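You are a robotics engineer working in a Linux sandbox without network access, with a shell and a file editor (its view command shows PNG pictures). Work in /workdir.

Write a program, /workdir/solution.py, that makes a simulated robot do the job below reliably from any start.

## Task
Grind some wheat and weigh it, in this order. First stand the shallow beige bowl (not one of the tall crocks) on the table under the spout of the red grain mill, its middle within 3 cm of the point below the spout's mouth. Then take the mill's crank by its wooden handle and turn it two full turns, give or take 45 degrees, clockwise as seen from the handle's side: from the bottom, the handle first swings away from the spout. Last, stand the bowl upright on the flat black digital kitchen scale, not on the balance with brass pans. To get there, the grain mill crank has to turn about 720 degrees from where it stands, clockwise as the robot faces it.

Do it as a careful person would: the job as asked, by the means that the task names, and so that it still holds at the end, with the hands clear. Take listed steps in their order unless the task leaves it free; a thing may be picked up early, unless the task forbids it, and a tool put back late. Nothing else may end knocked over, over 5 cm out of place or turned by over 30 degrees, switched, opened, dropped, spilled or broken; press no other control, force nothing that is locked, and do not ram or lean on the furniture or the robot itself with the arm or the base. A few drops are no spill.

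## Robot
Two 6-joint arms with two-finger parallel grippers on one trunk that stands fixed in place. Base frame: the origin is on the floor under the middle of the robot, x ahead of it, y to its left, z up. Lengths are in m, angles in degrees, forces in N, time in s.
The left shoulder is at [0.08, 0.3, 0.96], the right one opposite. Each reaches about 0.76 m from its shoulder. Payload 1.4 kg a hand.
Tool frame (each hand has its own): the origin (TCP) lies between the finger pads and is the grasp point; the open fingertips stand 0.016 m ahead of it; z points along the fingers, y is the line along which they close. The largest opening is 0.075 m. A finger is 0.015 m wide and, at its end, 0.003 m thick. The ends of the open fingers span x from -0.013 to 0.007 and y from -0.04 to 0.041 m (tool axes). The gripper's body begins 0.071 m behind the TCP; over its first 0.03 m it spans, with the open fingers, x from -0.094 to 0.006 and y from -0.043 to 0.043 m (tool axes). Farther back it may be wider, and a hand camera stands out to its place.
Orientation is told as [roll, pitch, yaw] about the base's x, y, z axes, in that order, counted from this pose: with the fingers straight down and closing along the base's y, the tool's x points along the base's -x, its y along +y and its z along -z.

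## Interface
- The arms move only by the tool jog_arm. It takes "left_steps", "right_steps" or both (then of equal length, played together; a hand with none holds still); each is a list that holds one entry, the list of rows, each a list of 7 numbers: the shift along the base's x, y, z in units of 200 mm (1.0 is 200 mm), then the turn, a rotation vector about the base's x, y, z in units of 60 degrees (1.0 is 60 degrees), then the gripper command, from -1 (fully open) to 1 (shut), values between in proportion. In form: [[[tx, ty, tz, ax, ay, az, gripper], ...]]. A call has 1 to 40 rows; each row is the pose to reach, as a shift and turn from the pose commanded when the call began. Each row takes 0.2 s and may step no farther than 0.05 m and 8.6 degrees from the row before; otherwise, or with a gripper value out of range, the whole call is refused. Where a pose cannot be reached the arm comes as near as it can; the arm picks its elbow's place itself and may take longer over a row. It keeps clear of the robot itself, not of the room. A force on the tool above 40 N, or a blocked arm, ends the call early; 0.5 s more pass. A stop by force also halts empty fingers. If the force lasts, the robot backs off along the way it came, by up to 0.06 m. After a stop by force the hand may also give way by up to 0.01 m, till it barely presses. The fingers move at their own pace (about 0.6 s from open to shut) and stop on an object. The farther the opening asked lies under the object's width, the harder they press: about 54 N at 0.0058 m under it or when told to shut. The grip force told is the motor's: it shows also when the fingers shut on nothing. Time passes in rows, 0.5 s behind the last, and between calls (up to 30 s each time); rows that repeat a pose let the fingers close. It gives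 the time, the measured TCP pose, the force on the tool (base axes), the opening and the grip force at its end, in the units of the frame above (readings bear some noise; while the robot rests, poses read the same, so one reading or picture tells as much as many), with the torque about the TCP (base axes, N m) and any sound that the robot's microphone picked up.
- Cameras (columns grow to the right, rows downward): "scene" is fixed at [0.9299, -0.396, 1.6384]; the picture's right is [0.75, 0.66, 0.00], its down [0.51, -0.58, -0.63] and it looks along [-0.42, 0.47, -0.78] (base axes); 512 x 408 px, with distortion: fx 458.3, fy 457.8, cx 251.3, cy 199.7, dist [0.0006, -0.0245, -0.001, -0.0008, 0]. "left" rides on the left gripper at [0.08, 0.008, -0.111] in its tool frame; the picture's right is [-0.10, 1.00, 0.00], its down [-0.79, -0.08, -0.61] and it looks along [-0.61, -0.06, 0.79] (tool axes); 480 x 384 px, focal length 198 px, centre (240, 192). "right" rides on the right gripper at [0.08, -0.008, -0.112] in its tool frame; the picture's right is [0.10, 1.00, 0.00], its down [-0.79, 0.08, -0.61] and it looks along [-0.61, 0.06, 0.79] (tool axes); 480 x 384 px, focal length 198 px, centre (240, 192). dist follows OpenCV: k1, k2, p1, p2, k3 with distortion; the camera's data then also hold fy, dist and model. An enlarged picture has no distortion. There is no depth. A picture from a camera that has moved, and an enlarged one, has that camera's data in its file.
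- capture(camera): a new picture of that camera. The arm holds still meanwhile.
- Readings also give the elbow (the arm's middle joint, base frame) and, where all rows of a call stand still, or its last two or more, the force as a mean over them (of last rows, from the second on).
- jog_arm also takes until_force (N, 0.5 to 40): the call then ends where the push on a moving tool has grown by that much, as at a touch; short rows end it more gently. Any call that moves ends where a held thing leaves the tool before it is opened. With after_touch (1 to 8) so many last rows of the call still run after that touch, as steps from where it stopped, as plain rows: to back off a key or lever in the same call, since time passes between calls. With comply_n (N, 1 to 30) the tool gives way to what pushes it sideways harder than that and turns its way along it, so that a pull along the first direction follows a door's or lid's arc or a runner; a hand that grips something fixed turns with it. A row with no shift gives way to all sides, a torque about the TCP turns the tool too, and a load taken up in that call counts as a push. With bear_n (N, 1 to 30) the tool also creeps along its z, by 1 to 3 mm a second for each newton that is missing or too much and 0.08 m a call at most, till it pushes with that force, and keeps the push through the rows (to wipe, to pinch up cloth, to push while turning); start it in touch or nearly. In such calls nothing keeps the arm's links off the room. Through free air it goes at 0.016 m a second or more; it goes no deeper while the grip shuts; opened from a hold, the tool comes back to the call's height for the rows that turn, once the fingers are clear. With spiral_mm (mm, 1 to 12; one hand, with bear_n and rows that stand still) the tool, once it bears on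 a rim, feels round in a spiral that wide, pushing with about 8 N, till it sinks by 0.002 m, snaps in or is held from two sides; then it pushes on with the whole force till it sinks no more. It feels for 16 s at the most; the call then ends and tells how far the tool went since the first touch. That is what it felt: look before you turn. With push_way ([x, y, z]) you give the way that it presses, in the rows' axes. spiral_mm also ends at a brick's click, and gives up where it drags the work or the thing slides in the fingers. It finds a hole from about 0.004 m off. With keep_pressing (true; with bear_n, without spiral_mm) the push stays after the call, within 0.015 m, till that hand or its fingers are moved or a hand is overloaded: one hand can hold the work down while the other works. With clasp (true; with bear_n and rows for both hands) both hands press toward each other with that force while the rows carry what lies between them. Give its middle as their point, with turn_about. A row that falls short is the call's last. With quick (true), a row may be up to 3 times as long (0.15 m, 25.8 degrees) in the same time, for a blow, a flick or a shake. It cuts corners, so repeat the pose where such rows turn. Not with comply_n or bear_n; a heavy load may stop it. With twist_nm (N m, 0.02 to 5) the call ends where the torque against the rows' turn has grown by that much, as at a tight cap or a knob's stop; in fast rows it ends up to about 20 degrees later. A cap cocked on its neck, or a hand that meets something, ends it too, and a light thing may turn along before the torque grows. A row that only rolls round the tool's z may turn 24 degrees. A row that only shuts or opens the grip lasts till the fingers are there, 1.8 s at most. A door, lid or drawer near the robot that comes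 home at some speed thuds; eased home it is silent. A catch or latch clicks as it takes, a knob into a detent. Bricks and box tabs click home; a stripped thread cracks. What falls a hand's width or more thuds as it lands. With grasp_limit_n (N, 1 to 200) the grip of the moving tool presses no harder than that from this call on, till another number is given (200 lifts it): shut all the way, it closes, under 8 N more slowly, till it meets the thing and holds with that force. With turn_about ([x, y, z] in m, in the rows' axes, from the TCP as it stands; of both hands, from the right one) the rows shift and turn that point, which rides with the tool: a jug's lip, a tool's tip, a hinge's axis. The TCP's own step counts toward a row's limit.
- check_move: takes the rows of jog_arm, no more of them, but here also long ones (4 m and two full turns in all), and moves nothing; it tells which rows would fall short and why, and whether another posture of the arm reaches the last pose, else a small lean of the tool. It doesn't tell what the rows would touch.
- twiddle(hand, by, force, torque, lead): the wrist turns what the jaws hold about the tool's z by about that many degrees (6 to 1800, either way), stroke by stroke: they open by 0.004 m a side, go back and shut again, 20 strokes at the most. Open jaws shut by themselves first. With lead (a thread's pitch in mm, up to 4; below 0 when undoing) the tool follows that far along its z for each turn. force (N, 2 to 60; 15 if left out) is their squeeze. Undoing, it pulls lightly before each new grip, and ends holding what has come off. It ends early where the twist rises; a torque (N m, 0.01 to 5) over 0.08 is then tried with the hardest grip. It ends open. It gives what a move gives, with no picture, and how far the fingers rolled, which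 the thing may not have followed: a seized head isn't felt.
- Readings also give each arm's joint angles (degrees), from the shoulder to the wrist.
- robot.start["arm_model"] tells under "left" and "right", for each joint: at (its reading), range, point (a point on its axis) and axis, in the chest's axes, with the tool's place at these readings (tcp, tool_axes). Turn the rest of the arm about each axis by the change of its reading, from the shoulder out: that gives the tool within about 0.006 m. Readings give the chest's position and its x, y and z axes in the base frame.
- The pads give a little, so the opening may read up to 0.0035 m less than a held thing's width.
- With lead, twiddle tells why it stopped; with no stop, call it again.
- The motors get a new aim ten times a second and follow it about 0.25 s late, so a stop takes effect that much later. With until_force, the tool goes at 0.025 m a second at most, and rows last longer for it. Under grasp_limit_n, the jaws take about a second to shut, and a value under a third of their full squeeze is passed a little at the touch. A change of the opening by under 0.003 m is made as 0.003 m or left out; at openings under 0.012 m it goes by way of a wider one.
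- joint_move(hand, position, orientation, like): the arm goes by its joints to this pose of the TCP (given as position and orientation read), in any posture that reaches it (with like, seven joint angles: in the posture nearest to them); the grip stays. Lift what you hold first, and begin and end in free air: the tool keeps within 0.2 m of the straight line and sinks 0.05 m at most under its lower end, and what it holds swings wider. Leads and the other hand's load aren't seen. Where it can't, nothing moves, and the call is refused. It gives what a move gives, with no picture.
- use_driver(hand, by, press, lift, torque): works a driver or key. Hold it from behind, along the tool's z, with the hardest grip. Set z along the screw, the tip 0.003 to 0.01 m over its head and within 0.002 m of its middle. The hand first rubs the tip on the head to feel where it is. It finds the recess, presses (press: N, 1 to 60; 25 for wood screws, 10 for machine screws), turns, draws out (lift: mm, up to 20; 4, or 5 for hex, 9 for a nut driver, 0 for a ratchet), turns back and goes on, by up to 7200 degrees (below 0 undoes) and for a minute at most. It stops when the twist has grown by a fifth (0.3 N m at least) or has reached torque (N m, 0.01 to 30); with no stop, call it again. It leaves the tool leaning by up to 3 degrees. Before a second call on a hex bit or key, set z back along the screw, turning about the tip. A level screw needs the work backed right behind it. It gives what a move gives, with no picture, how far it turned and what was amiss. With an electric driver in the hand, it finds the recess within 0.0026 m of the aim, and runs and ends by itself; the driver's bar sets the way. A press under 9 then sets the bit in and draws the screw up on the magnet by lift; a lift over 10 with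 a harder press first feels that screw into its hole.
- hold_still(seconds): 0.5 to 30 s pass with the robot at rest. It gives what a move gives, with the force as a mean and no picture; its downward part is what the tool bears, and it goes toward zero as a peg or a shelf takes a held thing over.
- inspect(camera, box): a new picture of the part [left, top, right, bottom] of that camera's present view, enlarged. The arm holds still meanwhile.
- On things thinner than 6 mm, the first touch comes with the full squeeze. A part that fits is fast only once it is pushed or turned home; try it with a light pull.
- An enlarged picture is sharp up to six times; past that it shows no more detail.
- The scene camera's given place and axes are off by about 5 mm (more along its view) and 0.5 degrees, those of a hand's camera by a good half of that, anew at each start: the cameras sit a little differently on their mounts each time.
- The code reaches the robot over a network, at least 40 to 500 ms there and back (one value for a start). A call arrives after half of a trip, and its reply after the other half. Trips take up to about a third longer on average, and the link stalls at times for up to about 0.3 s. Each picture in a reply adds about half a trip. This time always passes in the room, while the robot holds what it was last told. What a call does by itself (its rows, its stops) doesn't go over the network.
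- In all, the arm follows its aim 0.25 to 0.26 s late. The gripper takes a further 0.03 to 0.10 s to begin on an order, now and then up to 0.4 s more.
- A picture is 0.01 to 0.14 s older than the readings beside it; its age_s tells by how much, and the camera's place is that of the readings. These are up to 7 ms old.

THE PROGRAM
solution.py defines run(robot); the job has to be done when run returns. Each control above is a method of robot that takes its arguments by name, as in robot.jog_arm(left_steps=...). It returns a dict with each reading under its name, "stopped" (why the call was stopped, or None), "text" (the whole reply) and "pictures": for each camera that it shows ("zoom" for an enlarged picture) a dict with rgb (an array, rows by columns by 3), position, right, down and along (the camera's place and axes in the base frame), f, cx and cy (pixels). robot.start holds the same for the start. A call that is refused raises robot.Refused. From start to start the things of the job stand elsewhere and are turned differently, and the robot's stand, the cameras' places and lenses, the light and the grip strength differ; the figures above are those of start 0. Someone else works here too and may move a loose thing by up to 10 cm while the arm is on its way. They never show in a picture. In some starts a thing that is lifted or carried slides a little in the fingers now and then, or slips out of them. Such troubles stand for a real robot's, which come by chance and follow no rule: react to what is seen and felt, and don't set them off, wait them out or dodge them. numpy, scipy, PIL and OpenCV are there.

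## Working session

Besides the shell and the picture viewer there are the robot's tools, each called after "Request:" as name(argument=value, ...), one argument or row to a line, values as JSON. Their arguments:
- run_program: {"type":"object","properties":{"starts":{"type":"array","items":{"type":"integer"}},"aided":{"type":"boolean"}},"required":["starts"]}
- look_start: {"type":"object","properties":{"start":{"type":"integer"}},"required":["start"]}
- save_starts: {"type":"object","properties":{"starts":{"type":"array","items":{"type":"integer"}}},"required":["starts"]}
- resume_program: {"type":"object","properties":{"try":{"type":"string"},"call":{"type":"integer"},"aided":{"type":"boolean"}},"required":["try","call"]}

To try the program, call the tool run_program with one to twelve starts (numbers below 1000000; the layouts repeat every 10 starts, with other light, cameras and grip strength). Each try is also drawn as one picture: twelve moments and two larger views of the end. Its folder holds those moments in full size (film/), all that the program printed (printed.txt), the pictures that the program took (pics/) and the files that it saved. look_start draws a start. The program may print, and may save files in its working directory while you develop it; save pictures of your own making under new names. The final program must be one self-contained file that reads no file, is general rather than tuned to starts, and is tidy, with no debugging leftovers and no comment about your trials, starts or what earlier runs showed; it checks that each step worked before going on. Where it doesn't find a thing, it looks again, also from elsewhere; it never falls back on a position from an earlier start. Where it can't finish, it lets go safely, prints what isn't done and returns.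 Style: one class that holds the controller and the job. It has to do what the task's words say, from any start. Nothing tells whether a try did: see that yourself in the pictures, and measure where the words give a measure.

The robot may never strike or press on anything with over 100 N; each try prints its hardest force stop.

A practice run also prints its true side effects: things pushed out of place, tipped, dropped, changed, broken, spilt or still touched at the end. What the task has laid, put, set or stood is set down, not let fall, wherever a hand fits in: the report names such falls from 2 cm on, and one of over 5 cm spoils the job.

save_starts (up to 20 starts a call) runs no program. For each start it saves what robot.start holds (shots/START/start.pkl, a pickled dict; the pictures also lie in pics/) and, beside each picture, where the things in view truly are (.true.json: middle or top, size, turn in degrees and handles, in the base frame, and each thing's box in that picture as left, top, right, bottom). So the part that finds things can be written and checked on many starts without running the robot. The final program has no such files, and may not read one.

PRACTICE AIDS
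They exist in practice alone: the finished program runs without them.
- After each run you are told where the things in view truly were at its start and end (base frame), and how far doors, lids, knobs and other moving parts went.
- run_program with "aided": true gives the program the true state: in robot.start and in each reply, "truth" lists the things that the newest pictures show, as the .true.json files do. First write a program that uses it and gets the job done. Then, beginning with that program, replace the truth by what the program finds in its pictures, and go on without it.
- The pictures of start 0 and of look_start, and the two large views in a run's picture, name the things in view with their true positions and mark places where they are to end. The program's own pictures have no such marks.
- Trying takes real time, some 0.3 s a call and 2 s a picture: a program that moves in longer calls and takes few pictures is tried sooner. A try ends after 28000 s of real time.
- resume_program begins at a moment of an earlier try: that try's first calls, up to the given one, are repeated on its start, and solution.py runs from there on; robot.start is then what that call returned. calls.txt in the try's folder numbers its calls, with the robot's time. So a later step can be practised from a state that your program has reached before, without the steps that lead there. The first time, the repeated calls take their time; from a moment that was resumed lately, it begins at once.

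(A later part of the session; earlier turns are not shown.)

```bash
cd /workdir/runs; grep -v "^ *move\|^ *locate\|^ *grip left 0.07\|relax\|scene\]" 011_start2/log.txt | sed -n '/> grind/,/> bring_bowl/p' | cut -c1-230 | head -150
```

```text
> grind
  plan_stroke left to 50 (call 59, t 142.1)
  > stroke left 0.8726646259971648
    go left True P[0.262 0.112 0.952] off[-1  0  2  0  0  0] F[1 1 2] w0.0749 f0.1 (call 64, t 168.7)
      [pic 12 call 65 left] bowl [0.503, -0.02, 0.871] tilt 0 crank -0.0
      measure mill 0.75 [-0.1 -8.1 -1.2 -2.5  1.   3.7  0.1]
    correct True shift [-0.2 -0.5  3.3] turn [ 1.2 -0.9  4.3] crank 0.1 (call 65, t 168.7)
    settle True miss [ 0.1 -0.2  1.6 -0.1 -0.2 -0.2] (call 66, t 171.1)
    settle True miss [ 0.8 -0.1  2.9 -0.3 -0.3  0.4] (call 67, t 173.1)
    grip left 0.0231 P[0.317 0.111 0.903] off[1 0 2 0 0 0] F[ 0 -3  2] w0.0231 f50.0 (call 68, t 174.4)
      [pic 13 call 74 left] bowl [0.503, -0.02, 0.871] tilt 0 crank 49.1
      measure mill 0.75 [-1.2  2.6 -0.8  0.6  0.1 -0.4 -0.7]
    correct True shift [ 1.  -2.3  4.3] turn [ 1.4 -0.7  3.7] crank 50.1 (call 74, t 181.9)
  plan_stroke left to 100 (call 75, t 181.9)
  > stroke left 1.7453292519943295
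    go left True P[0.258 0.207 0.978] off[-1 -2  0 -1  0  0] F[ 0 -2  2] w0.0749 f0.1 (call 78, t 197.1)
      [pic 15 call 79 left] bowl [0.503, -0.02, 0.871] tilt 0 crank 49.1
      measure mill 0.86 [ 1.4 -9.3 -4.6 -0.2  0.1  1.6 -0.1]
    correct True shift [-0.5  3.3  9.1] turn [ 2.6 -0.4  4.7] crank 50.0 (call 79, t 197.1)
    settle True miss [-0.6 -0.1  0.2  0.1  0.1 -0.4] (call 80, t 199.6)
    settle True miss [ 1.2 -0.9  2.9 -0.2 -0.2  0.2] (call 81, t 201.5)
    grip left 0.0224 P[0.322 0.198 0.938] off[0 1 0 0 0 1] F[2 1 1] w0.0224 f49.7 (call 82, t 203.0)
      [pic 16 call 87 left] bowl [0.503, -0.02, 0.871] tilt 0 crank 72.2
      measure mill 0.81 [ -6.8   4.8  -7.5  -0.6  -0.6  -0.3 -20.4]
    correct True shift [ 6.4 -0.9 14.8] turn [2.4 0.2 5.3] crank 77.1 (call 87, t 209.7)
  plan_stroke left to 110 (call 88, t 209.7)
  > stroke left 1.9198621771937625
    go left True P[0.259 0.241 1.027] off[0 0 2 0 0 0] F[-1 -3  4] w0.0745 f0.1 (call 91, t 226.7)
      [pic 18 call 92 left] bowl [0.503, -0.02, 0.871] tilt 0 crank 72.2
      measure mill 0.86 [ 3.9 -4.2  7.  -0.8  0.9 -0.5 -3.9]
    correct True shift [2.8 4.6 9.8] turn [ 1.9 -0.8  5.9] crank 73.2 (call 92, t 226.7)
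    settle True miss [-1.2  1.6  1.   0.5 -0.1  0.1] (call 93, t 229.1)
    settle True miss [-1.5  0.2  2.4  0.2 -0.2 -0.2] (call 94, t 231.0)
    grip left 0.0227 P[0.314 0.215 0.982] off[-2  1  0  0  0  0] F[1 0 3] w0.0227 f49.8 (call 95, t 232.3)
      [pic 19 call 100 left] bowl [0.503, -0.02, 0.871] tilt 0 crank 108.8
      measure mill 0.84 [ 4.1  7.5  4.9  1.   0.8 -1.2  0.9]
    correct True shift [-0.8 -0.5  7. ] turn [ 1.5 -1.4  4.3] crank 109.2 (call 100, t 238.6)
  plan_stroke left to 170 (call 101, t 238.6)
  > stroke left 2.96705972839036
    go left True P[0.259 0.233 1.078] off[0 0 1 0 0 0] F[ 1 -1  3] w0.0749 f0.0 (call 104, t 257.8)
      [pic 21 call 105 left] bowl [0.503, -0.02, 0.871] tilt 0 crank 108.8
      measure mill 0.82 [ 3.2 -5.7  6.4 -1.5  0.8  1.7  0.3]
    correct True shift [-3.4  0.8  3.1] turn [ 2.3 -0.2  6.3] crank 109.5 (call 105, t 257.8)
    settle True miss [-0.9  0.1 -2.6 -0.   0.4 -0.1] (call 106, t 262.0)
    settle True miss [-0.1  0.1  1.2  0.1 -0.3 -0.2] (call 107, t 263.9)
    grip left 0.0227 P[0.328 0.211 1.07 ] off[1 1 0 0 0 0] F[-1  1  1] w0.0227 f50.2 (call 108, t 265.2)
      [pic 22 call 113 left] bowl [0.503, -0.02, 0.871] tilt 0 crank 169.7
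      measure mill 0.89 [ 3.2  6.6  4.   1.7  1.1 -1.3  1.9]
    correct True shift [-6.8 -1.8  1.9] turn [ 1.7 -1.3  4.2] crank 170.2 (call 113, t 272.3)
  plan_stroke left to 260 (call 114, t 272.3)
  > stroke left 4.537856055185257
    go left True P[0.262 0.142 1.16 ] off[-1 -1  3  0 -1  0] F[2 1 4] w0.0749 f0.0 (call 117, t 291.1)
      [pic 24 call 118 left] bowl [0.503, -0.02, 0.871] tilt 0 crank 169.7
      measure mill 0.85 [ 3.3 -8.5 -0.2 -0.   0.6  2.8 -0.2]
    correct True shift [-8.3  0.3  3.4] turn [2.1 1.5 4.5] crank 170.0 (call 118, t 291.1)
    settle True miss [-1.7  1.   2.7  0.1 -0.8 -0.5] (call 119, t 295.0)
    settle True miss [ 0.5 -0.5 -0.2  0.3  0.   0.1] (call 121, t 297.8)
    grip left 0.0224 P[0.331 0.116 1.156] off[ 0  0 -5  1  0  0] F[ 0 -1  0] w0.0224 f50.0 (call 122, t 299.1)
      [pic 25 call 127 left] bowl [0.503, -0.02, 0.871] tilt 0 crank 260.2
      measure mill 0.83 [-2.2  0.5  9.7 -0.2  2.  -0.1  3. ]
    correct True shift [-7.1 -0.2 -1.5] turn [ 2.1 -0.5  4.7] crank 260.2 (call 127, t 307.0)
  plan_stroke left to 390 (call 128, t 307.0)
  > stroke left 6.806784082777885
    go left True P[0.265 0.024 1.058] off[-2  1 -4  0  0  0] F[-2  3  2] w0.0745 f0.1 (call 131, t 327.1)
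      [pic 27 call 132 left] bowl [0.503, -0.02, 0.871] tilt 0 crank 284.0
      measure mill 0.74 [ -0.3 -12.2   1.6  -0.9   0.1   3.3  25.1]
    correct True shift [-7.1  4.2 -3. ] turn [1.4 2.7 5.5] crank 285.3 (call 132, t 327.1)
  plan_stroke left to 390 (call 133, t 327.1)
  > stroke left 6.806784082777885
    go left True P[0.265 0.02  1.016] off[-2  0 -3  0  0  0] F[-1  0 -4] w0.0745 f0.1 (call 134, t 332.6)
      [pic 29 call 135 left] bowl [0.503, -0.02, 0.871] tilt 0 crank 286.5
      measure mill 0.79 [ 2.2  0.9 -3.1  0.4  0.1 -0.1  1.1]
    correct True shift [-9.2  3.6  0.6] turn [1.7 2.6 5.2] crank 286.4 (call 135, t 332.6)
    settle True miss [-2.4  0.3 -1.6 -0.4  0.1 -0.2] (call 136, t 336.1)
    settle True miss [-0.2 -0.9  1.4 -0.1  0.   0.1] (call 138, t 339.0)
    grip left 0.022 P[ 0.323 -0.025  1.004] off[-1  0  0  0  0  0] F[-1  1  0] w0.022 f50.0 (call 139, t 340.3)
      [pic 30 call 145 left] bowl [0.503, -0.02, 0.871] tilt 0 crank 388.6
      measure mill 0.79 [-8.8 -0.6  3.5  0.7  3.2  1.4 -0.8]
    correct True shift [0.5 0.4 5.2] turn [ 1.8 -0.8  4.4] crank 389.4 (call 145, t 349.6)
  plan_stroke left to 450 (call 146, t 349.6)
  > stroke left 7.853981633974483
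    go left True P[0.26  0.186 0.949] off[-3  1 -6  1  1  0] F[2 0 0] w0.0749 f0.0 (call 149, t 366.0)
      [pic 32 call 150 left] bowl [0.503, -0.02, 0.871] tilt 0 crank 388.6
      measure mill 0.87 [-0.5 -7.  -2.1 -1.  -0.3  1.2 -0.5]
    correct True shift [0.7 4.7 6.5] turn [1.8 0.  5.8] crank 388.9 (call 150, t 366.0)
    settle True miss [-0.7  0.3  1.4 -0.2  0.  -0.3] (call 151, t 368.5)
    settle True miss [-0.2 -0.4  1.3 -0.   0.3 -0.1] (call 152, t 370.5)
    grip left 0.0224 P[0.317 0.157 0.914] off[ 1  2 -1  0  1  0] F[ 1 -1  1] w0.0224 f50.1 (call 153, t 371.8)
      [pic 33 call 158 left] bowl [0.503, -0.02, 0.871] tilt 0 crank 431.0
      measure mill 0.86 [ -5.7   3.6  -7.    0.6  -0.1   0.2 -14. ]
    correct True shift [ 6.4  0.4 13.3] turn [ 2.4 -0.   5.5] crank 434.7 (call 158, t 378.9)
  plan_stroke left to 450 (call 159, t 378.9)
  > stroke left 7.853981633974483
    go left True P[0.258 0.22  1.025] off[0 1 2 0 0 0] F[-1 -2  2] w0.0749 f0.1 (call 160, t 385.1)
      [pic 35 call 161 left] bowl [0.503, -0.02, 0.871] tilt 0 crank 431.0
      measure mill 0.88 [ 4.9  2.8  3.1  0.   0.3 -0.6 -1.5]
    correct True shift [ 1.6 -0.9 11. ] turn [ 1.9 -0.2  5. ] crank 433.2 (call 161, t 385.1)
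    settle True miss [-0.3  0.4  1.3  0.2  0.2  0.3] (call 162, t 387.5)
    settle True miss [-1.3 -0.5  3.6 -0.  -0.2  0.2] (call 163, t 389.4)
    grip left 0.0227 P[0.316 0.23  0.98 ] off[-1  1  1  0  0  0] F[-1 -1  0] w0.0227 f50.3 (call 164, t 391.1)
      [pic 36 call 169 left] bowl [0.503, -0.02, 0.871] tilt 0 crank 430.5
      measure mill 0.84 [ -3.5  -1.9  -3.6   0.1  -0.5   0.2 -14.3]
    correct True shift [ 5.   0.5 13.5] turn [2.2 0.1 5.2] crank 434.0 (call 169, t 396.7)
  plan_stroke left to 480 (call 170, t 396.7)
  > stroke left 8.377580409572781
   !! call 172 None ["left hand out of reach, approached as far as the arm can=row 3 (row 3: the arm would meet the robot's body; short by 0.006 m and 1.0 degrees)"]
    go left False P[0.235 0.239 1.007] off[0 0 0 0 0 0] F[1 0 2] w0.0749 f0.0 (call 172, t 407.2)
  park left None P[0.079 0.53  1.094] off[-1  1 -4  0  1  0] F[-1  0  1] w0.0749 f0.1 (call 177, t 430.4)
  plan_stroke left to 460 (call 179, t 430.4)
  > stroke left 8.028514559173916
    go left True P[0.255 0.209 0.976] off[ 0 -1  2  0  0  0] F[2 1 2] w0.0749 f0.1 (call 184, t 456.1)
      [pic 40 call 185 left] bowl [0.503, -0.02, 0.871] tilt 0 crank 430.5
      measure mill 0.85 [ 6.1 -0.8  1.9  0.5  0.  -0.5 20. ]
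    correct True shift [-1.   2.6 11.8] turn [2.1 0.  4.5] crank 433.0 (call 185, t 456.1)
  plan_stroke left to 450 (call 186, t 456.1)
  > stroke left 7.853981633974483
   !! call 187 None ["left hand out of reach, approached as far as the arm can=row 4 (row 4: the arm would meet the robot's body; short by 0.004 m and 1.0 degrees)"]
    go left False P[0.237 0.217 0.958] off[0 0 0 0 0 0] F[ 0  1 -3] w0.0749 f0.0 (call 187, t 460.7)
   !! call 188 None ["left hand out of reach, approached as far as the arm can=row 1 (row 1: the arm would meet the robot's body; short by 0.007 m and 1.0 degrees)"]
   !! call 189 None ["left hand out of reach, approached as far as the arm can=row 1 (row 1: the arm would meet the robot's body; short by 0.007 m and 1.0 degrees)"]
   !! call 190 None ["left hand out of reach, approached as far as the arm can=row 1 (row 1: the arm would meet the robot's body; short by 0.005 m and 1.0 degrees)"]
  park left None P[0.237 0.217 0.958] off[0 0 0 0 0 0] F[ 2  1 -3] w0.0749 f0.0 (call 190, t 463.8)
  plan_stroke left to 430 (call 192, t 463.8)
  > stroke left 7.504915783575616
    go left True P[0.263 0.191 0.976] off[-2  3 -3  0  1  0] F[ 1  4 -2] w0.0749 f0.1 (call 194, t 474.3)
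      [pic 44 call 195 left] bowl [0.503, -0.02, 0.871] tilt 0 crank 430.5
      measure mill 0.76 [ 1.8  4.  12.3  0.2  1.7 -0.4 19. ]
    correct True shift [-1.9 -0.5  3.5] turn [ 1.3 -1.2  3.5] crank 431.0 (call 195, t 474.3)
  plan_stroke left to 510 (call 196, t 474.3)
  > stroke left 8.901179185171081
    go left True P[0.258 0.236 1.003] off[-2  2  1  1  0 -1] F[ 2 -1  2] w0.0749 f0.1 (call 200, t 496.5)
      [pic 46 call 201 left] bowl [0.503, -0.02, 0.871] tilt 0 crank 430.5
      measure mill 0.85 [ 1.9 -9.   1.8 -2.   0.5  2.   0.5]
    correct True shift [-3.  3.  4.] turn [1.9 0.2 6. ] crank 431.5 (call 201, t 496.5)
    settle True miss [-1.7  2.   1.7  1.2 -0.2 -0.8] (call 202, t 499.0)
    settle True miss [-2.   1.9  0.1  1.   0.3 -0.9] (call 203, t 501.0)
    grip left 0.0231 P[0.325 0.211 0.99 ] off[-2  2 -1  1  0 -1] F[0 1 2] w0.0231 f49.6 (call 204, t 502.3)
      [pic 47 call 210 left] bowl [0.503, -0.02, 0.871] tilt 0 crank 512.4
      measure mill 0.86 [ 1.6  6.5  6.8  1.8  2.2 -0.7  2.5]
    correct True shift [-5.  -1.3  3.1] turn [ 1.1 -1.4  3.7] crank 512.7 (call 210, t 510.9)
  plan_stroke left to 580 (call 211, t 510.9)
  > stroke left 10.12290966156711
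    go left True P[0.259 0.18  1.145] off[-3  2 -1  1  0 -1] F[-1  1 -1] w0.0749 f0.0 (call 214, t 531.3)
      [pic 49 call 215 left] bowl [0.503, -0.02, 0.871] tilt 0 crank 512.4
      measure mill 0.88 [ 4.  -6.6  5.5 -0.6  1.9  1.9  0.4]
    correct True shift [-8.3  0.8  2.2] turn [2.9 0.1 5.1] crank 513.1 (call 215, t 531.3)
    settle True miss [-1.6  1.6 -2.7  1.1 -0.1 -1. ] (call 216, t 535.7)
    settle True miss [-2.2  2.3 -1.5  1.   0.3 -0.5] (call 217, t 537.6)
    grip left 0.0227 P[0.329 0.151 1.14 ] off[-2  2 -2  1  0 -1] F[-1 -1  0] w0.0227 f50.0 (call 218, t 539.0)
      [pic 50 call 223 left] bowl [0.503, -0.02, 0.871] tilt 0 crank 577.9
```

```bash
cd /workdir; ls; ls dev; ls runs; wc -l dev/p*.py dev/sol.py
```

```text
__pycache__
dev
pics
runs
shots
solution.py
start0
__pycache__
base.py
base2.py
build.sh
cal.pkl
dev.sh
e1.py
e2.py
fakerobot.py
kin.py
millfit.py
mk.sh
mont.py
old_p5.txt
p1_head.py
p2_arm.py
p3_see.py
p4_move.py
p5_job.py
plan.py
replay.py
sol.py
t1.py
t10.py
t11.py
t12.py
t13.py
t14.py
t15.py
t16.py
t17.py
t18.py
t2.py
t3.py
t4.py
t5.py
t6.py
t7.py
t8.py
t9.py
tri.py
view.py
vis.py
wrap.py
x1.py
x2.py
002_start0
002_start11
002_start18
002_start3
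002_start4
002_start5
003_start0
004_start0
008_start3
009_start5
010_start4
010_start9
011_start0
011_start2
011_start4
011_start5
   230 dev/p1_head.py
    85 dev/p2_arm.py
   344 dev/p3_see.py
   155 dev/p4_move.py
   345 dev/p5_job.py
    69 dev/plan.py
  1159 dev/sol.py
  2387 total
```

```bash
cd /workdir/dev; cat p1_head.py p2_arm.py
```

```text
"""Grind wheat and weigh it: bowl under the spout, two turns of the crank, bowl onto the scale.

Poses are 4 x 4 matrices, lengths metres, angles radians. Things are found by fitting their
outlines to the scene camera's picture. Before each grip the same fit in the hand's own camera
tells how far the hand truly is from where it is read.
"""
import cv2
import numpy as np
from scipy.optimize import least_squares
from scipy.sparse.csgraph import dijkstra
from scipy.spatial.distance import cdist
from scipy.spatial.transform import Rotation

DEG = np.pi / 180
AHEAD, LEFT, UP = np.eye(3)
SIDES = {"left": 1, "right": -1}
OTHER = {"left": "right", "right": "left"}
ROW_UNITS = np.repeat([0.2, 60 * DEG], 3)
FINGERS_DOWN = np.diag([-1.0, 1.0, -1.0])

# The arms.
UPPER_ARM, FOREARM, WRIST, HAND, TCP_OFFSET = 0.264, 0.2522, 0.074, 0.1664, 0.0438
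ELBOW_STRAIGHT = 13.77 * DEG
JOINT_LOW = np.array([-148, -88, 2, -88, 8, -118]) * DEG
JOINT_HIGH = np.array([148, 118, 175, 88, 172, 118]) * DEG
JOINT_LEVER = np.array([0.55, 0.55, 0.45, 0.25, 0.2, 0.12])
PARKING = np.array([(-swing, lift, 75 - lift, 65, 90, 0)
                    for swing in (10, 35, 60, 85) for lift in (-30, -55)]) * DEG
LOOKOUTS = np.array([(swing, -20, 100, 84, 90, 0) for swing in (10, -25, 45)]) * DEG
WIDE_OPEN = 0.075
FINGER = np.array([(0.006, 0, 0.016), (-0.004, 0.003, 0.016), (0.002, 0, -0.07),
                   (-0.094, 0, -0.055), (0.002, 0.026, -0.052), (-0.094, 0.026, -0.055)])
PALM = np.array([(x, y, z) for x in (0, -0.094) for y in (-0.044, 0.044) for z in (-0.068, -0.11)])

# Round parts are cones: (one end, other end, their radii, which end circles show as edges).
# The mill's frame: origin on the crank's axle, x along it over the table, z up.
TABLE_HEIGHT = 0.84
AXLE_HEIGHT = 0.2
MILL_CAP = ((0.109, 0, 0), (0.117, 0, 0), (0.037, 0.037), (1, 1))
HOPPER = ((0.06, 0, 0.025), (0.06, 0, 0.1255), (0.033, 0.0603), (0, 1))
MILL_CLAMP = [((0.017, -0.029, -0.2), (0.082, 0.029, -0.191)),
              ((0.004, -0.0135, -0.285), (0.0145, 0.0135, -0.189))]
MILL = [((-0.002, 0, 0), (0.109, 0, 0), (0.0325, 0.0325), (1, 0)), MILL_CAP,
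        ((-0.024, 0, 0), (-0.002, 0, 0), (0.0085, 0.0085), (1, 0)), HOPPER,
        ((0.088, -0.0196, -0.009), (0.12, -0.09, -0.03), (0.012, 0.012), (0, 0)),
        ((0.12, -0.09, -0.03), (0.144, -0.119, -0.06), (0.012, 0.012), (0, 1)),
        ((0.045, 0, -0.19), (0.0467, 0, -0.12), (0.014, 0.014), (0, 0)),
        ((0.0467, 0, -0.12), (0.058, 0, -0.025), (0.014, 0.014), (0, 0))]
CRANK = [((-0.0814, 0, -0.12), (-0.0732, 0, -0.12), (0.0082, 0.013), (1, 1)),
         ((-0.0732, 0, -0.12), (-0.0378, 0, -0.12), (0.013, 0.012), (0, 0)),
         ((-0.0378, 0, -0.12), (-0.0186, 0, -0.12), (0.012, 0.0057), (0, 0)),
         ((-0.015, 0, 0), (-0.015, -0.016, -0.04), (0.0045, 0.0045), (0, 0)),
         ((-0.015, -0.016, -0.04), (-0.015, 0.016, -0.079), (0.0045, 0.0045), (0, 0)),
         ((-0.015, 0.016, -0.079), (-0.015, 0, -0.12), (0.0045, 0.0045), (0, 0))]
HANDLE = np.array([-0.056, 0, -0.12])
BELOW_SPOUT = np.array([0.152, -0.125, -AXLE_HEIGHT])

# The bowl's and the scale's frames stand on the table; the scale's x points to its display.
BOWL_RADIUS, BOWL_HEIGHT, WALL_LEAN = 0.075, 0.061, 15 * DEG
BOWL_PROFILE = [(0.041, 0), (0.054, 0.01), (0.0635, 0.022), (0.0695, 0.04), (BOWL_RADIUS, 0.06)]
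BOWL_BULK = [((0, 0, 0), (0, 0, BOWL_HEIGHT), (0.058, BOWL_RADIUS), (0, 0))]
SCALE_CORNER = np.array([0.11, 0.085, 0.018])
SCALE_PAN = np.array([-0.016, 0, 0.018])
SCALE_DISPLAY = np.array([0.086, -0.004, 0.018])

# Boxes to keep out of: the robot's own, and in the mill's frame the table, whatever stands at
# the back of it, and whatever adjoins its end.
TRUNK = [((-0.07, -0.45, 0), (0.16, 0.45, 0.86)), ((-0.07, -0.025, 0), (-0.02, 0.025, 2))]
SHOULDER = ((0.01, 0.25, 0.86), (0.12, 0.35, 1.01))
PARKED_ARM = ((0, 0.13, 0.86), (0.14, 0.6, 1.3))
TABLE = ((0.015, -3, -2), (2, 0.07, -AXLE_HEIGHT))
SURROUNDINGS = [((0.49, -3, -2), (2, 3, 0.05)), ((0.15, 0.1, -2), (2, 3, 0.3))]


def unit(vector):
    return vector / np.maximum(np.linalg.norm(vector, axis=-1, keepdims=True), 1e-12)


def shifted(vector):
    """Pose(s) that shift by the vector(s)."""
    vector = np.asarray(vector, float)
    pose = np.tile(np.eye(4), vector.shape[:-1] + (1, 1))
    pose[..., :3, 3] = vector
    return pose


def turned(axis, angle=1.0):
    """Pose(s) that turn about the axis by the angle(s), times the axis' length."""
    vector = np.multiply.outer(angle, np.asarray(axis, float))
    pose = shifted(0 * vector)
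    matrices = Rotation.from_rotvec(vector.reshape(-1, 3)).as_matrix()
    pose[..., :3, :3] = matrices.reshape(vector.shape + (3,))
    return pose


def carried(pose, points):
    """Points given in the pose's frame, in the frame around it."""
    return points @ np.swapaxes(pose[..., :3, :3], -1, -2) + (
        pose[..., None, :3, 3] if pose.ndim > 2 else pose[:3, 3])


def local(pose, points):
    """Points in the pose's own frame."""
    return (points - pose[:3, 3]) @ pose[:3, :3]


def difference(start, end):
    """The shift and the rotation vector, in base axes, from one pose to another."""
    turn = Rotation.from_matrix(end[:3, :3] @ start[:3, :3].T).as_rotvec()
    return np.r_[end[:3, 3] - start[:3, 3], turn]


def stepped(pose, step, about=None):
    """The pose shifted by step[:3] and turned by step[3:] about a point (else its origin)."""
    about = pose[:3, 3] if about is None else about
    return shifted(about + step[:3]) @ turned(step[3:6]) @ shifted(-about) @ pose


def ramp(value, zero, one):
    return np.clip((value - zero) / (one - zero), 0, 1)


def ring(radius, height, count):
    angle = np.linspace(0, 2 * np.pi, count, endpoint=False)
    return np.column_stack([radius * np.cos(angle), radius * np.sin(angle), np.full(count, height)])


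def box_gap(points, low, high):
    """Signed distance of points from a box."""
    beyond = np.maximum(np.asarray(low) - points, points - np.asarray(high))
    return np.linalg.norm(np.maximum(beyond, 0), axis=-1) + np.minimum(beyond.max(-1), 0)


def cone_gap(points, cones):
    """Signed distance of points from the nearest of some cones."""
    gap = np.full(points.shape[:-1], np.inf)
    for start, end, radii, _ in cones:
        axis = np.subtract(end, start)
        length = np.linalg.norm(axis)
        offset = points - start
        along = offset @ (axis / length)
        across = np.sqrt(np.maximum((offset * offset).sum(-1) - along * along, 0))
        side = across - np.interp(along, [0, length], radii)
        cap = np.maximum(-along, along - length)
        gap = np.minimum(gap, np.minimum(np.maximum(side, cap), 0)
                         + np.hypot(np.maximum(side, 0), np.maximum(cap, 0)))
    return gap


def shadowed(points, eye, centres, radii):
    """Which points lie behind any of the balls, seen from the eye."""
    offset = centres - points[:, None]
    along = np.einsum("pbk,pk->pb", offset, unit(eye - points))
    return ((along > 0) & (along < np.linalg.norm(eye - points, axis=1)[:, None])
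            & ((offset ** 2).sum(2) - along ** 2 < radii ** 2)).any(1)


def corners(low, high):
    return np.array(np.meshgrid(*zip(low, high))).reshape(3, -1).T


def cone_points(cone):
    """Points round both ends of a cone."""
    axis = unit(np.subtract(cone[1], cone[0]))
    aside = unit(np.cross(axis, LEFT))
    out = ring(1, 0, 10) @ np.array([aside, np.cross(axis, aside), axis])
    return np.concatenate([end + radius * out for end, radius in zip(cone[:2], cone[2])])


def placed(pose, cones):
    return [(*carried(pose, np.array(cone[:2], float)), *cone[2:]) for cone in cones]


BOWL_SURFACE = np.concatenate([ring(radius, height, 72) for radius, height in BOWL_PROFILE])
SCALE_SURFACE = np.concatenate([corner + ring(0.012, 0, 16) for corner in corners(
    (0.014, 0.014, 0) - SCALE_CORNER * [1, 1, -0.2], SCALE_CORNER - (0.014, 0.014, 0.001))])

# Points that have each thing's colour, and points around it that don't.
SQUARE = ring(1, 0, 24) / abs(ring(1, 0, 24)).max(1, keepdims=True)
PROBES = {"mill": (np.concatenate([np.linspace(*MILL[k][:2], 4) for k in (0, 4, 5, 6, 7)]),
                   np.r_[ring(0.03, 0.1, 4), ring(0.11, 0.03, 8), ring(0.08, -0.14, 8)] + 0.055 * AHEAD),
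          "bowl": (np.r_[ring(0.03, BOWL_HEIGHT, 8), ring(0.062, BOWL_HEIGHT, 16)], ring(0.092, BOWL_HEIGHT, 24)),
          "scale": (np.r_[0.5 * SQUARE[::3], SQUARE] * (SCALE_CORNER - 0.015) + 0.015 * UP,
                    SQUARE * (SCALE_CORNER + 0.02) + 0.01 * UP)}

# Pinches of the bowl's wall, by style (which finger is inside, how far the hand leans) and place
# round the rim. The hand comes and goes along the middle line of its three-cornered fingers.
PINCH_OPENING, CARRYING_HEIGHT, DROOP = 0.045, 0.015, 0.02
PINCHES = (turned(UP, np.arange(0, 360, 5) * DEG) @ shifted([BOWL_RADIUS - 0.002, 0, BOWL_HEIGHT])
           @ turned(LEFT, WALL_LEAN) @ shifted(-0.008 * UP) @ turned(unit(AHEAD + LEFT), np.pi)
           @ np.array([[turned(UP, flip) @ turned(LEFT, -lean * DEG) @ shifted(0.005 * AHEAD)]
                       for flip in (0, np.pi) for lean in range(5, 66, 10)]))
OFF_THE_RIM = turned(LEFT, 22 * DEG) @ shifted(-0.08 * UP) @ turned(LEFT, -22 * DEG)

# A bowl too far off for those is taken by its near rim with the hand stretched out flatter.
# It then tips by so much as the fingers shut, and rights itself as they open.
STRETCHES = np.array([[turned(UP, askew * DEG) @ shifted([BOWL_RADIUS - 0.002, 0, BOWL_HEIGHT - 0.002])
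                       @ turned(LEFT, WALL_LEAN + tipping) @ shifted([0.008 * np.tan(tipping), 0, -0.008])
                       @ turned(unit(AHEAD + LEFT), np.pi) @ turned(UP, flip)
                       for tipping in np.arange(0, 59, 2) * DEG] for flip, askew in ((0, 8), (np.pi, -8))])
STRETCH_OPENING = 0.05
BACKED_OFF = shifted(-0.07 * UP)

# Grips of the crank's handle from its free end, with the crank at the bottom.
HANDLE_IN_HAND = np.array([-0.012, 0, -0.01])
HANDLE_GRIPS = np.array([shifted(HANDLE) @ turned(AHEAD, roll * DEG) @ turned(LEFT, (90 + lean) * DEG)
                         @ shifted(-HANDLE_IN_HAND)
                         for roll in range(0, 360, 10) for lean in range(-20, 41, 10)])
HANDLE_LEANS = abs(np.arcsin(HANDLE_GRIPS[:, 0, 0]) / DEG + 20)
FULL_TURNS = 720 * DEG


class GrindAndWeigh:
    """Finds the things, plans the arms' ways and does the job."""

    def __init__(self, robot):
        self.robot = robot
        self.reading = robot.start
        self.aim = {hand: self.read_pose(hand) for hand in SIDES}
        self.opening = dict.fromkeys(SIDES, WIDE_OPEN)
        self.error = dict.fromkeys(SIDES, (np.eye(4), np.eye(4)))
        self.lead = dict.fromkeys(SIDES, np.zeros(6))
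        self.things = {}
        self.scene_shift = np.zeros(3)
        self.crank_angle = 0.0
        self.beyond_scale = []
        self.disliked_grips = {hand: 0.003 * HANDLE_LEANS for hand in SIDES}
        self.parked = set()
        self.random = np.random.default_rng(0)

    # ------------------------------------------------------------------ the arms' geometry

    @staticmethod
    def forward(hand, joints):
        """The tool's pose, and shoulder, elbow, the two wrist joints and the wrist motor."""
        side = SIDES[hand]
        swing, lift, elbow, pitch, bend, roll = np.moveaxis(joints[..., None], -2, 0)
        out = AHEAD * np.cos(swing) - side * LEFT * np.sin(swing)

        def leaning(angle):
            return out * np.sin(angle) + UP * np.cos(angle)

        shoulder = np.array([0.06, 0.3 * side, 0.96]) + 0.02 * out
        middle = shoulder + UPPER_ARM * leaning(lift)
        wrist = middle + FOREARM * leaning(lift + elbow - ELBOW_STRAIGHT)
        link, below = leaning(lift + elbow + pitch), leaning(lift + elbow + pitch + np.pi / 2)
        knuckle = wrist + WRIST * link
        z = link * np.sin(bend) - side * np.cross(UP, out) * np.cos(bend)
        x = below * np.cos(roll) - side * np.cross(z, below) * np.sin(roll)
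        pose = shifted(knuckle + HAND * z + TCP_OFFSET * x)
        pose[..., :3, :3] = np.stack([x, np.cross(z, x), z], -1)
        return pose, (shoulder, middle, wrist, knuckle, knuckle - 0.06 * below)

    @staticmethod
    def inverse(hand, pose):
        """The joint angles for tool pose(s), and how much reach is left over."""
        side = SIDES[hand]
        x, z = pose[..., :3, 0], pose[..., :3, 2]
        knuckle = pose[..., :3, 3] - HAND * z - TCP_OFFSET * x - [0.06, 0.3 * side, 0.96]
        out = unit(knuckle * [1, 1, 0])
        lean = (np.arctan2((z * out).sum(-1), z[..., 2]) + np.pi / 2) % (2 * np.pi) - np.pi / 2
        far = (knuckle * out).sum(-1) - 0.02 - WRIST * np.sin(lean)
        high = knuckle[..., 2] - WRIST * np.cos(lean)
        span = np.hypot(far, high)
        fold = np.arccos(np.clip((span ** 2 - UPPER_ARM ** 2 - FOREARM ** 2)
                                 / (2 * UPPER_ARM * FOREARM), -1, np.cos(4 * DEG)))
        lift = np.arctan2(far, high) - np.arctan2(FOREARM * np.sin(fold),
                                                  UPPER_ARM + FOREARM * np.cos(fold))
        below = out * np.cos(lean)[..., None] - UP * np.sin(lean)[..., None]
        joints = [-side * np.arctan2(out[..., 1], out[..., 0]), lift, fold + ELBOW_STRAIGHT,
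                  lean - lift - fold - ELBOW_STRAIGHT,
                  np.arccos(np.clip(-side * (z * np.cross(UP, out)).sum(-1), -1, 1)),
                  -side * np.arctan2((x * np.cross(z, below)).sum(-1), (x * below).sum(-1))]
        return np.stack(joints, -1), UPPER_ARM + FOREARM - span

    def read_pose(self, hand):
        pose = shifted(self.reading[hand + "_position"])
        turn = Rotation.from_euler("xyz", self.reading[hand + "_orientation"], degrees=True)
        pose[:3, :3] = turn.as_matrix() @ FINGERS_DOWN
        return pose

    def read_joints(self, hand):
        return np.delete(self.reading[hand + "_joint angles"], 2) * DEG

    def truly(self, hand, read):
        """Where the hand is among the things when it is read at this pose."""
        shift, turn = self.error[hand]
        return shift @ read @ turn

    def as_read(self, hand, true):
        shift, turn = self.error[hand]
        return np.linalg.inv(shift) @ true @ turn.T

    def balls(self, hand, joints, opening):
        """Centres and radii of balls that cover the arm; the last nine are its links."""
        pose, (shoulder, elbow, wrist, knuckle, motor) = self.forward(hand, joints)
        tool = [(-0.044, 0, z, 0.031) for z in (-0.1, -0.135, -0.17)]
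        tool += [(x, y, -0.068, 0.016) for x in (-0.082, -0.044, -0.006) for y in (-0.03, 0, 0.03)]
        tool += [(0.085, 0, -0.115, 0.018), (0.045, 0, -0.12, 0.01), (0.01, 0, -0.12, 0.01),
                 (-0.082, 0, -0.09, 0.016)]
        finger = [(x, 0.018, -0.049, 0.011) for x in (-0.086, -0.058, -0.03, -0.002)]
        finger += [(-0.035, 0.008, -0.024, 0.008), (0, 0.008, -0.02, 0.008),
                   (-0.014, 0.003, -0.002, 0.005), (0.002, 0.001, 0.011, 0.006)]
        tool += [(x, s * (y + opening / 2), z, r) for x, y, z, r in finger for s in (1, -1)]
        tool = np.array(tool)
        links = [motor, (wrist + motor) / 2, wrist, shoulder + 0.7 * (elbow - shoulder)]
        links += [elbow + (wrist - elbow) * part for part in (0, 0.2, 0.4, 0.6, 0.8)]
        centres = [carried(self.truly(hand, pose), tool[:, :3]),
                   np.stack(links, -2) + self.error[hand][0][:3, 3]]
        radii = np.r_[tool[:, 3], 0.038, 0.035, 0.04, 0.035, 0.05, 0.045, 0.04, 0.035, 0.035]
        return np.concatenate(centres, -2), radii

    def present_balls(self, hand):
        return self.balls(hand, self.read_joints(hand), self.opening[hand])
```

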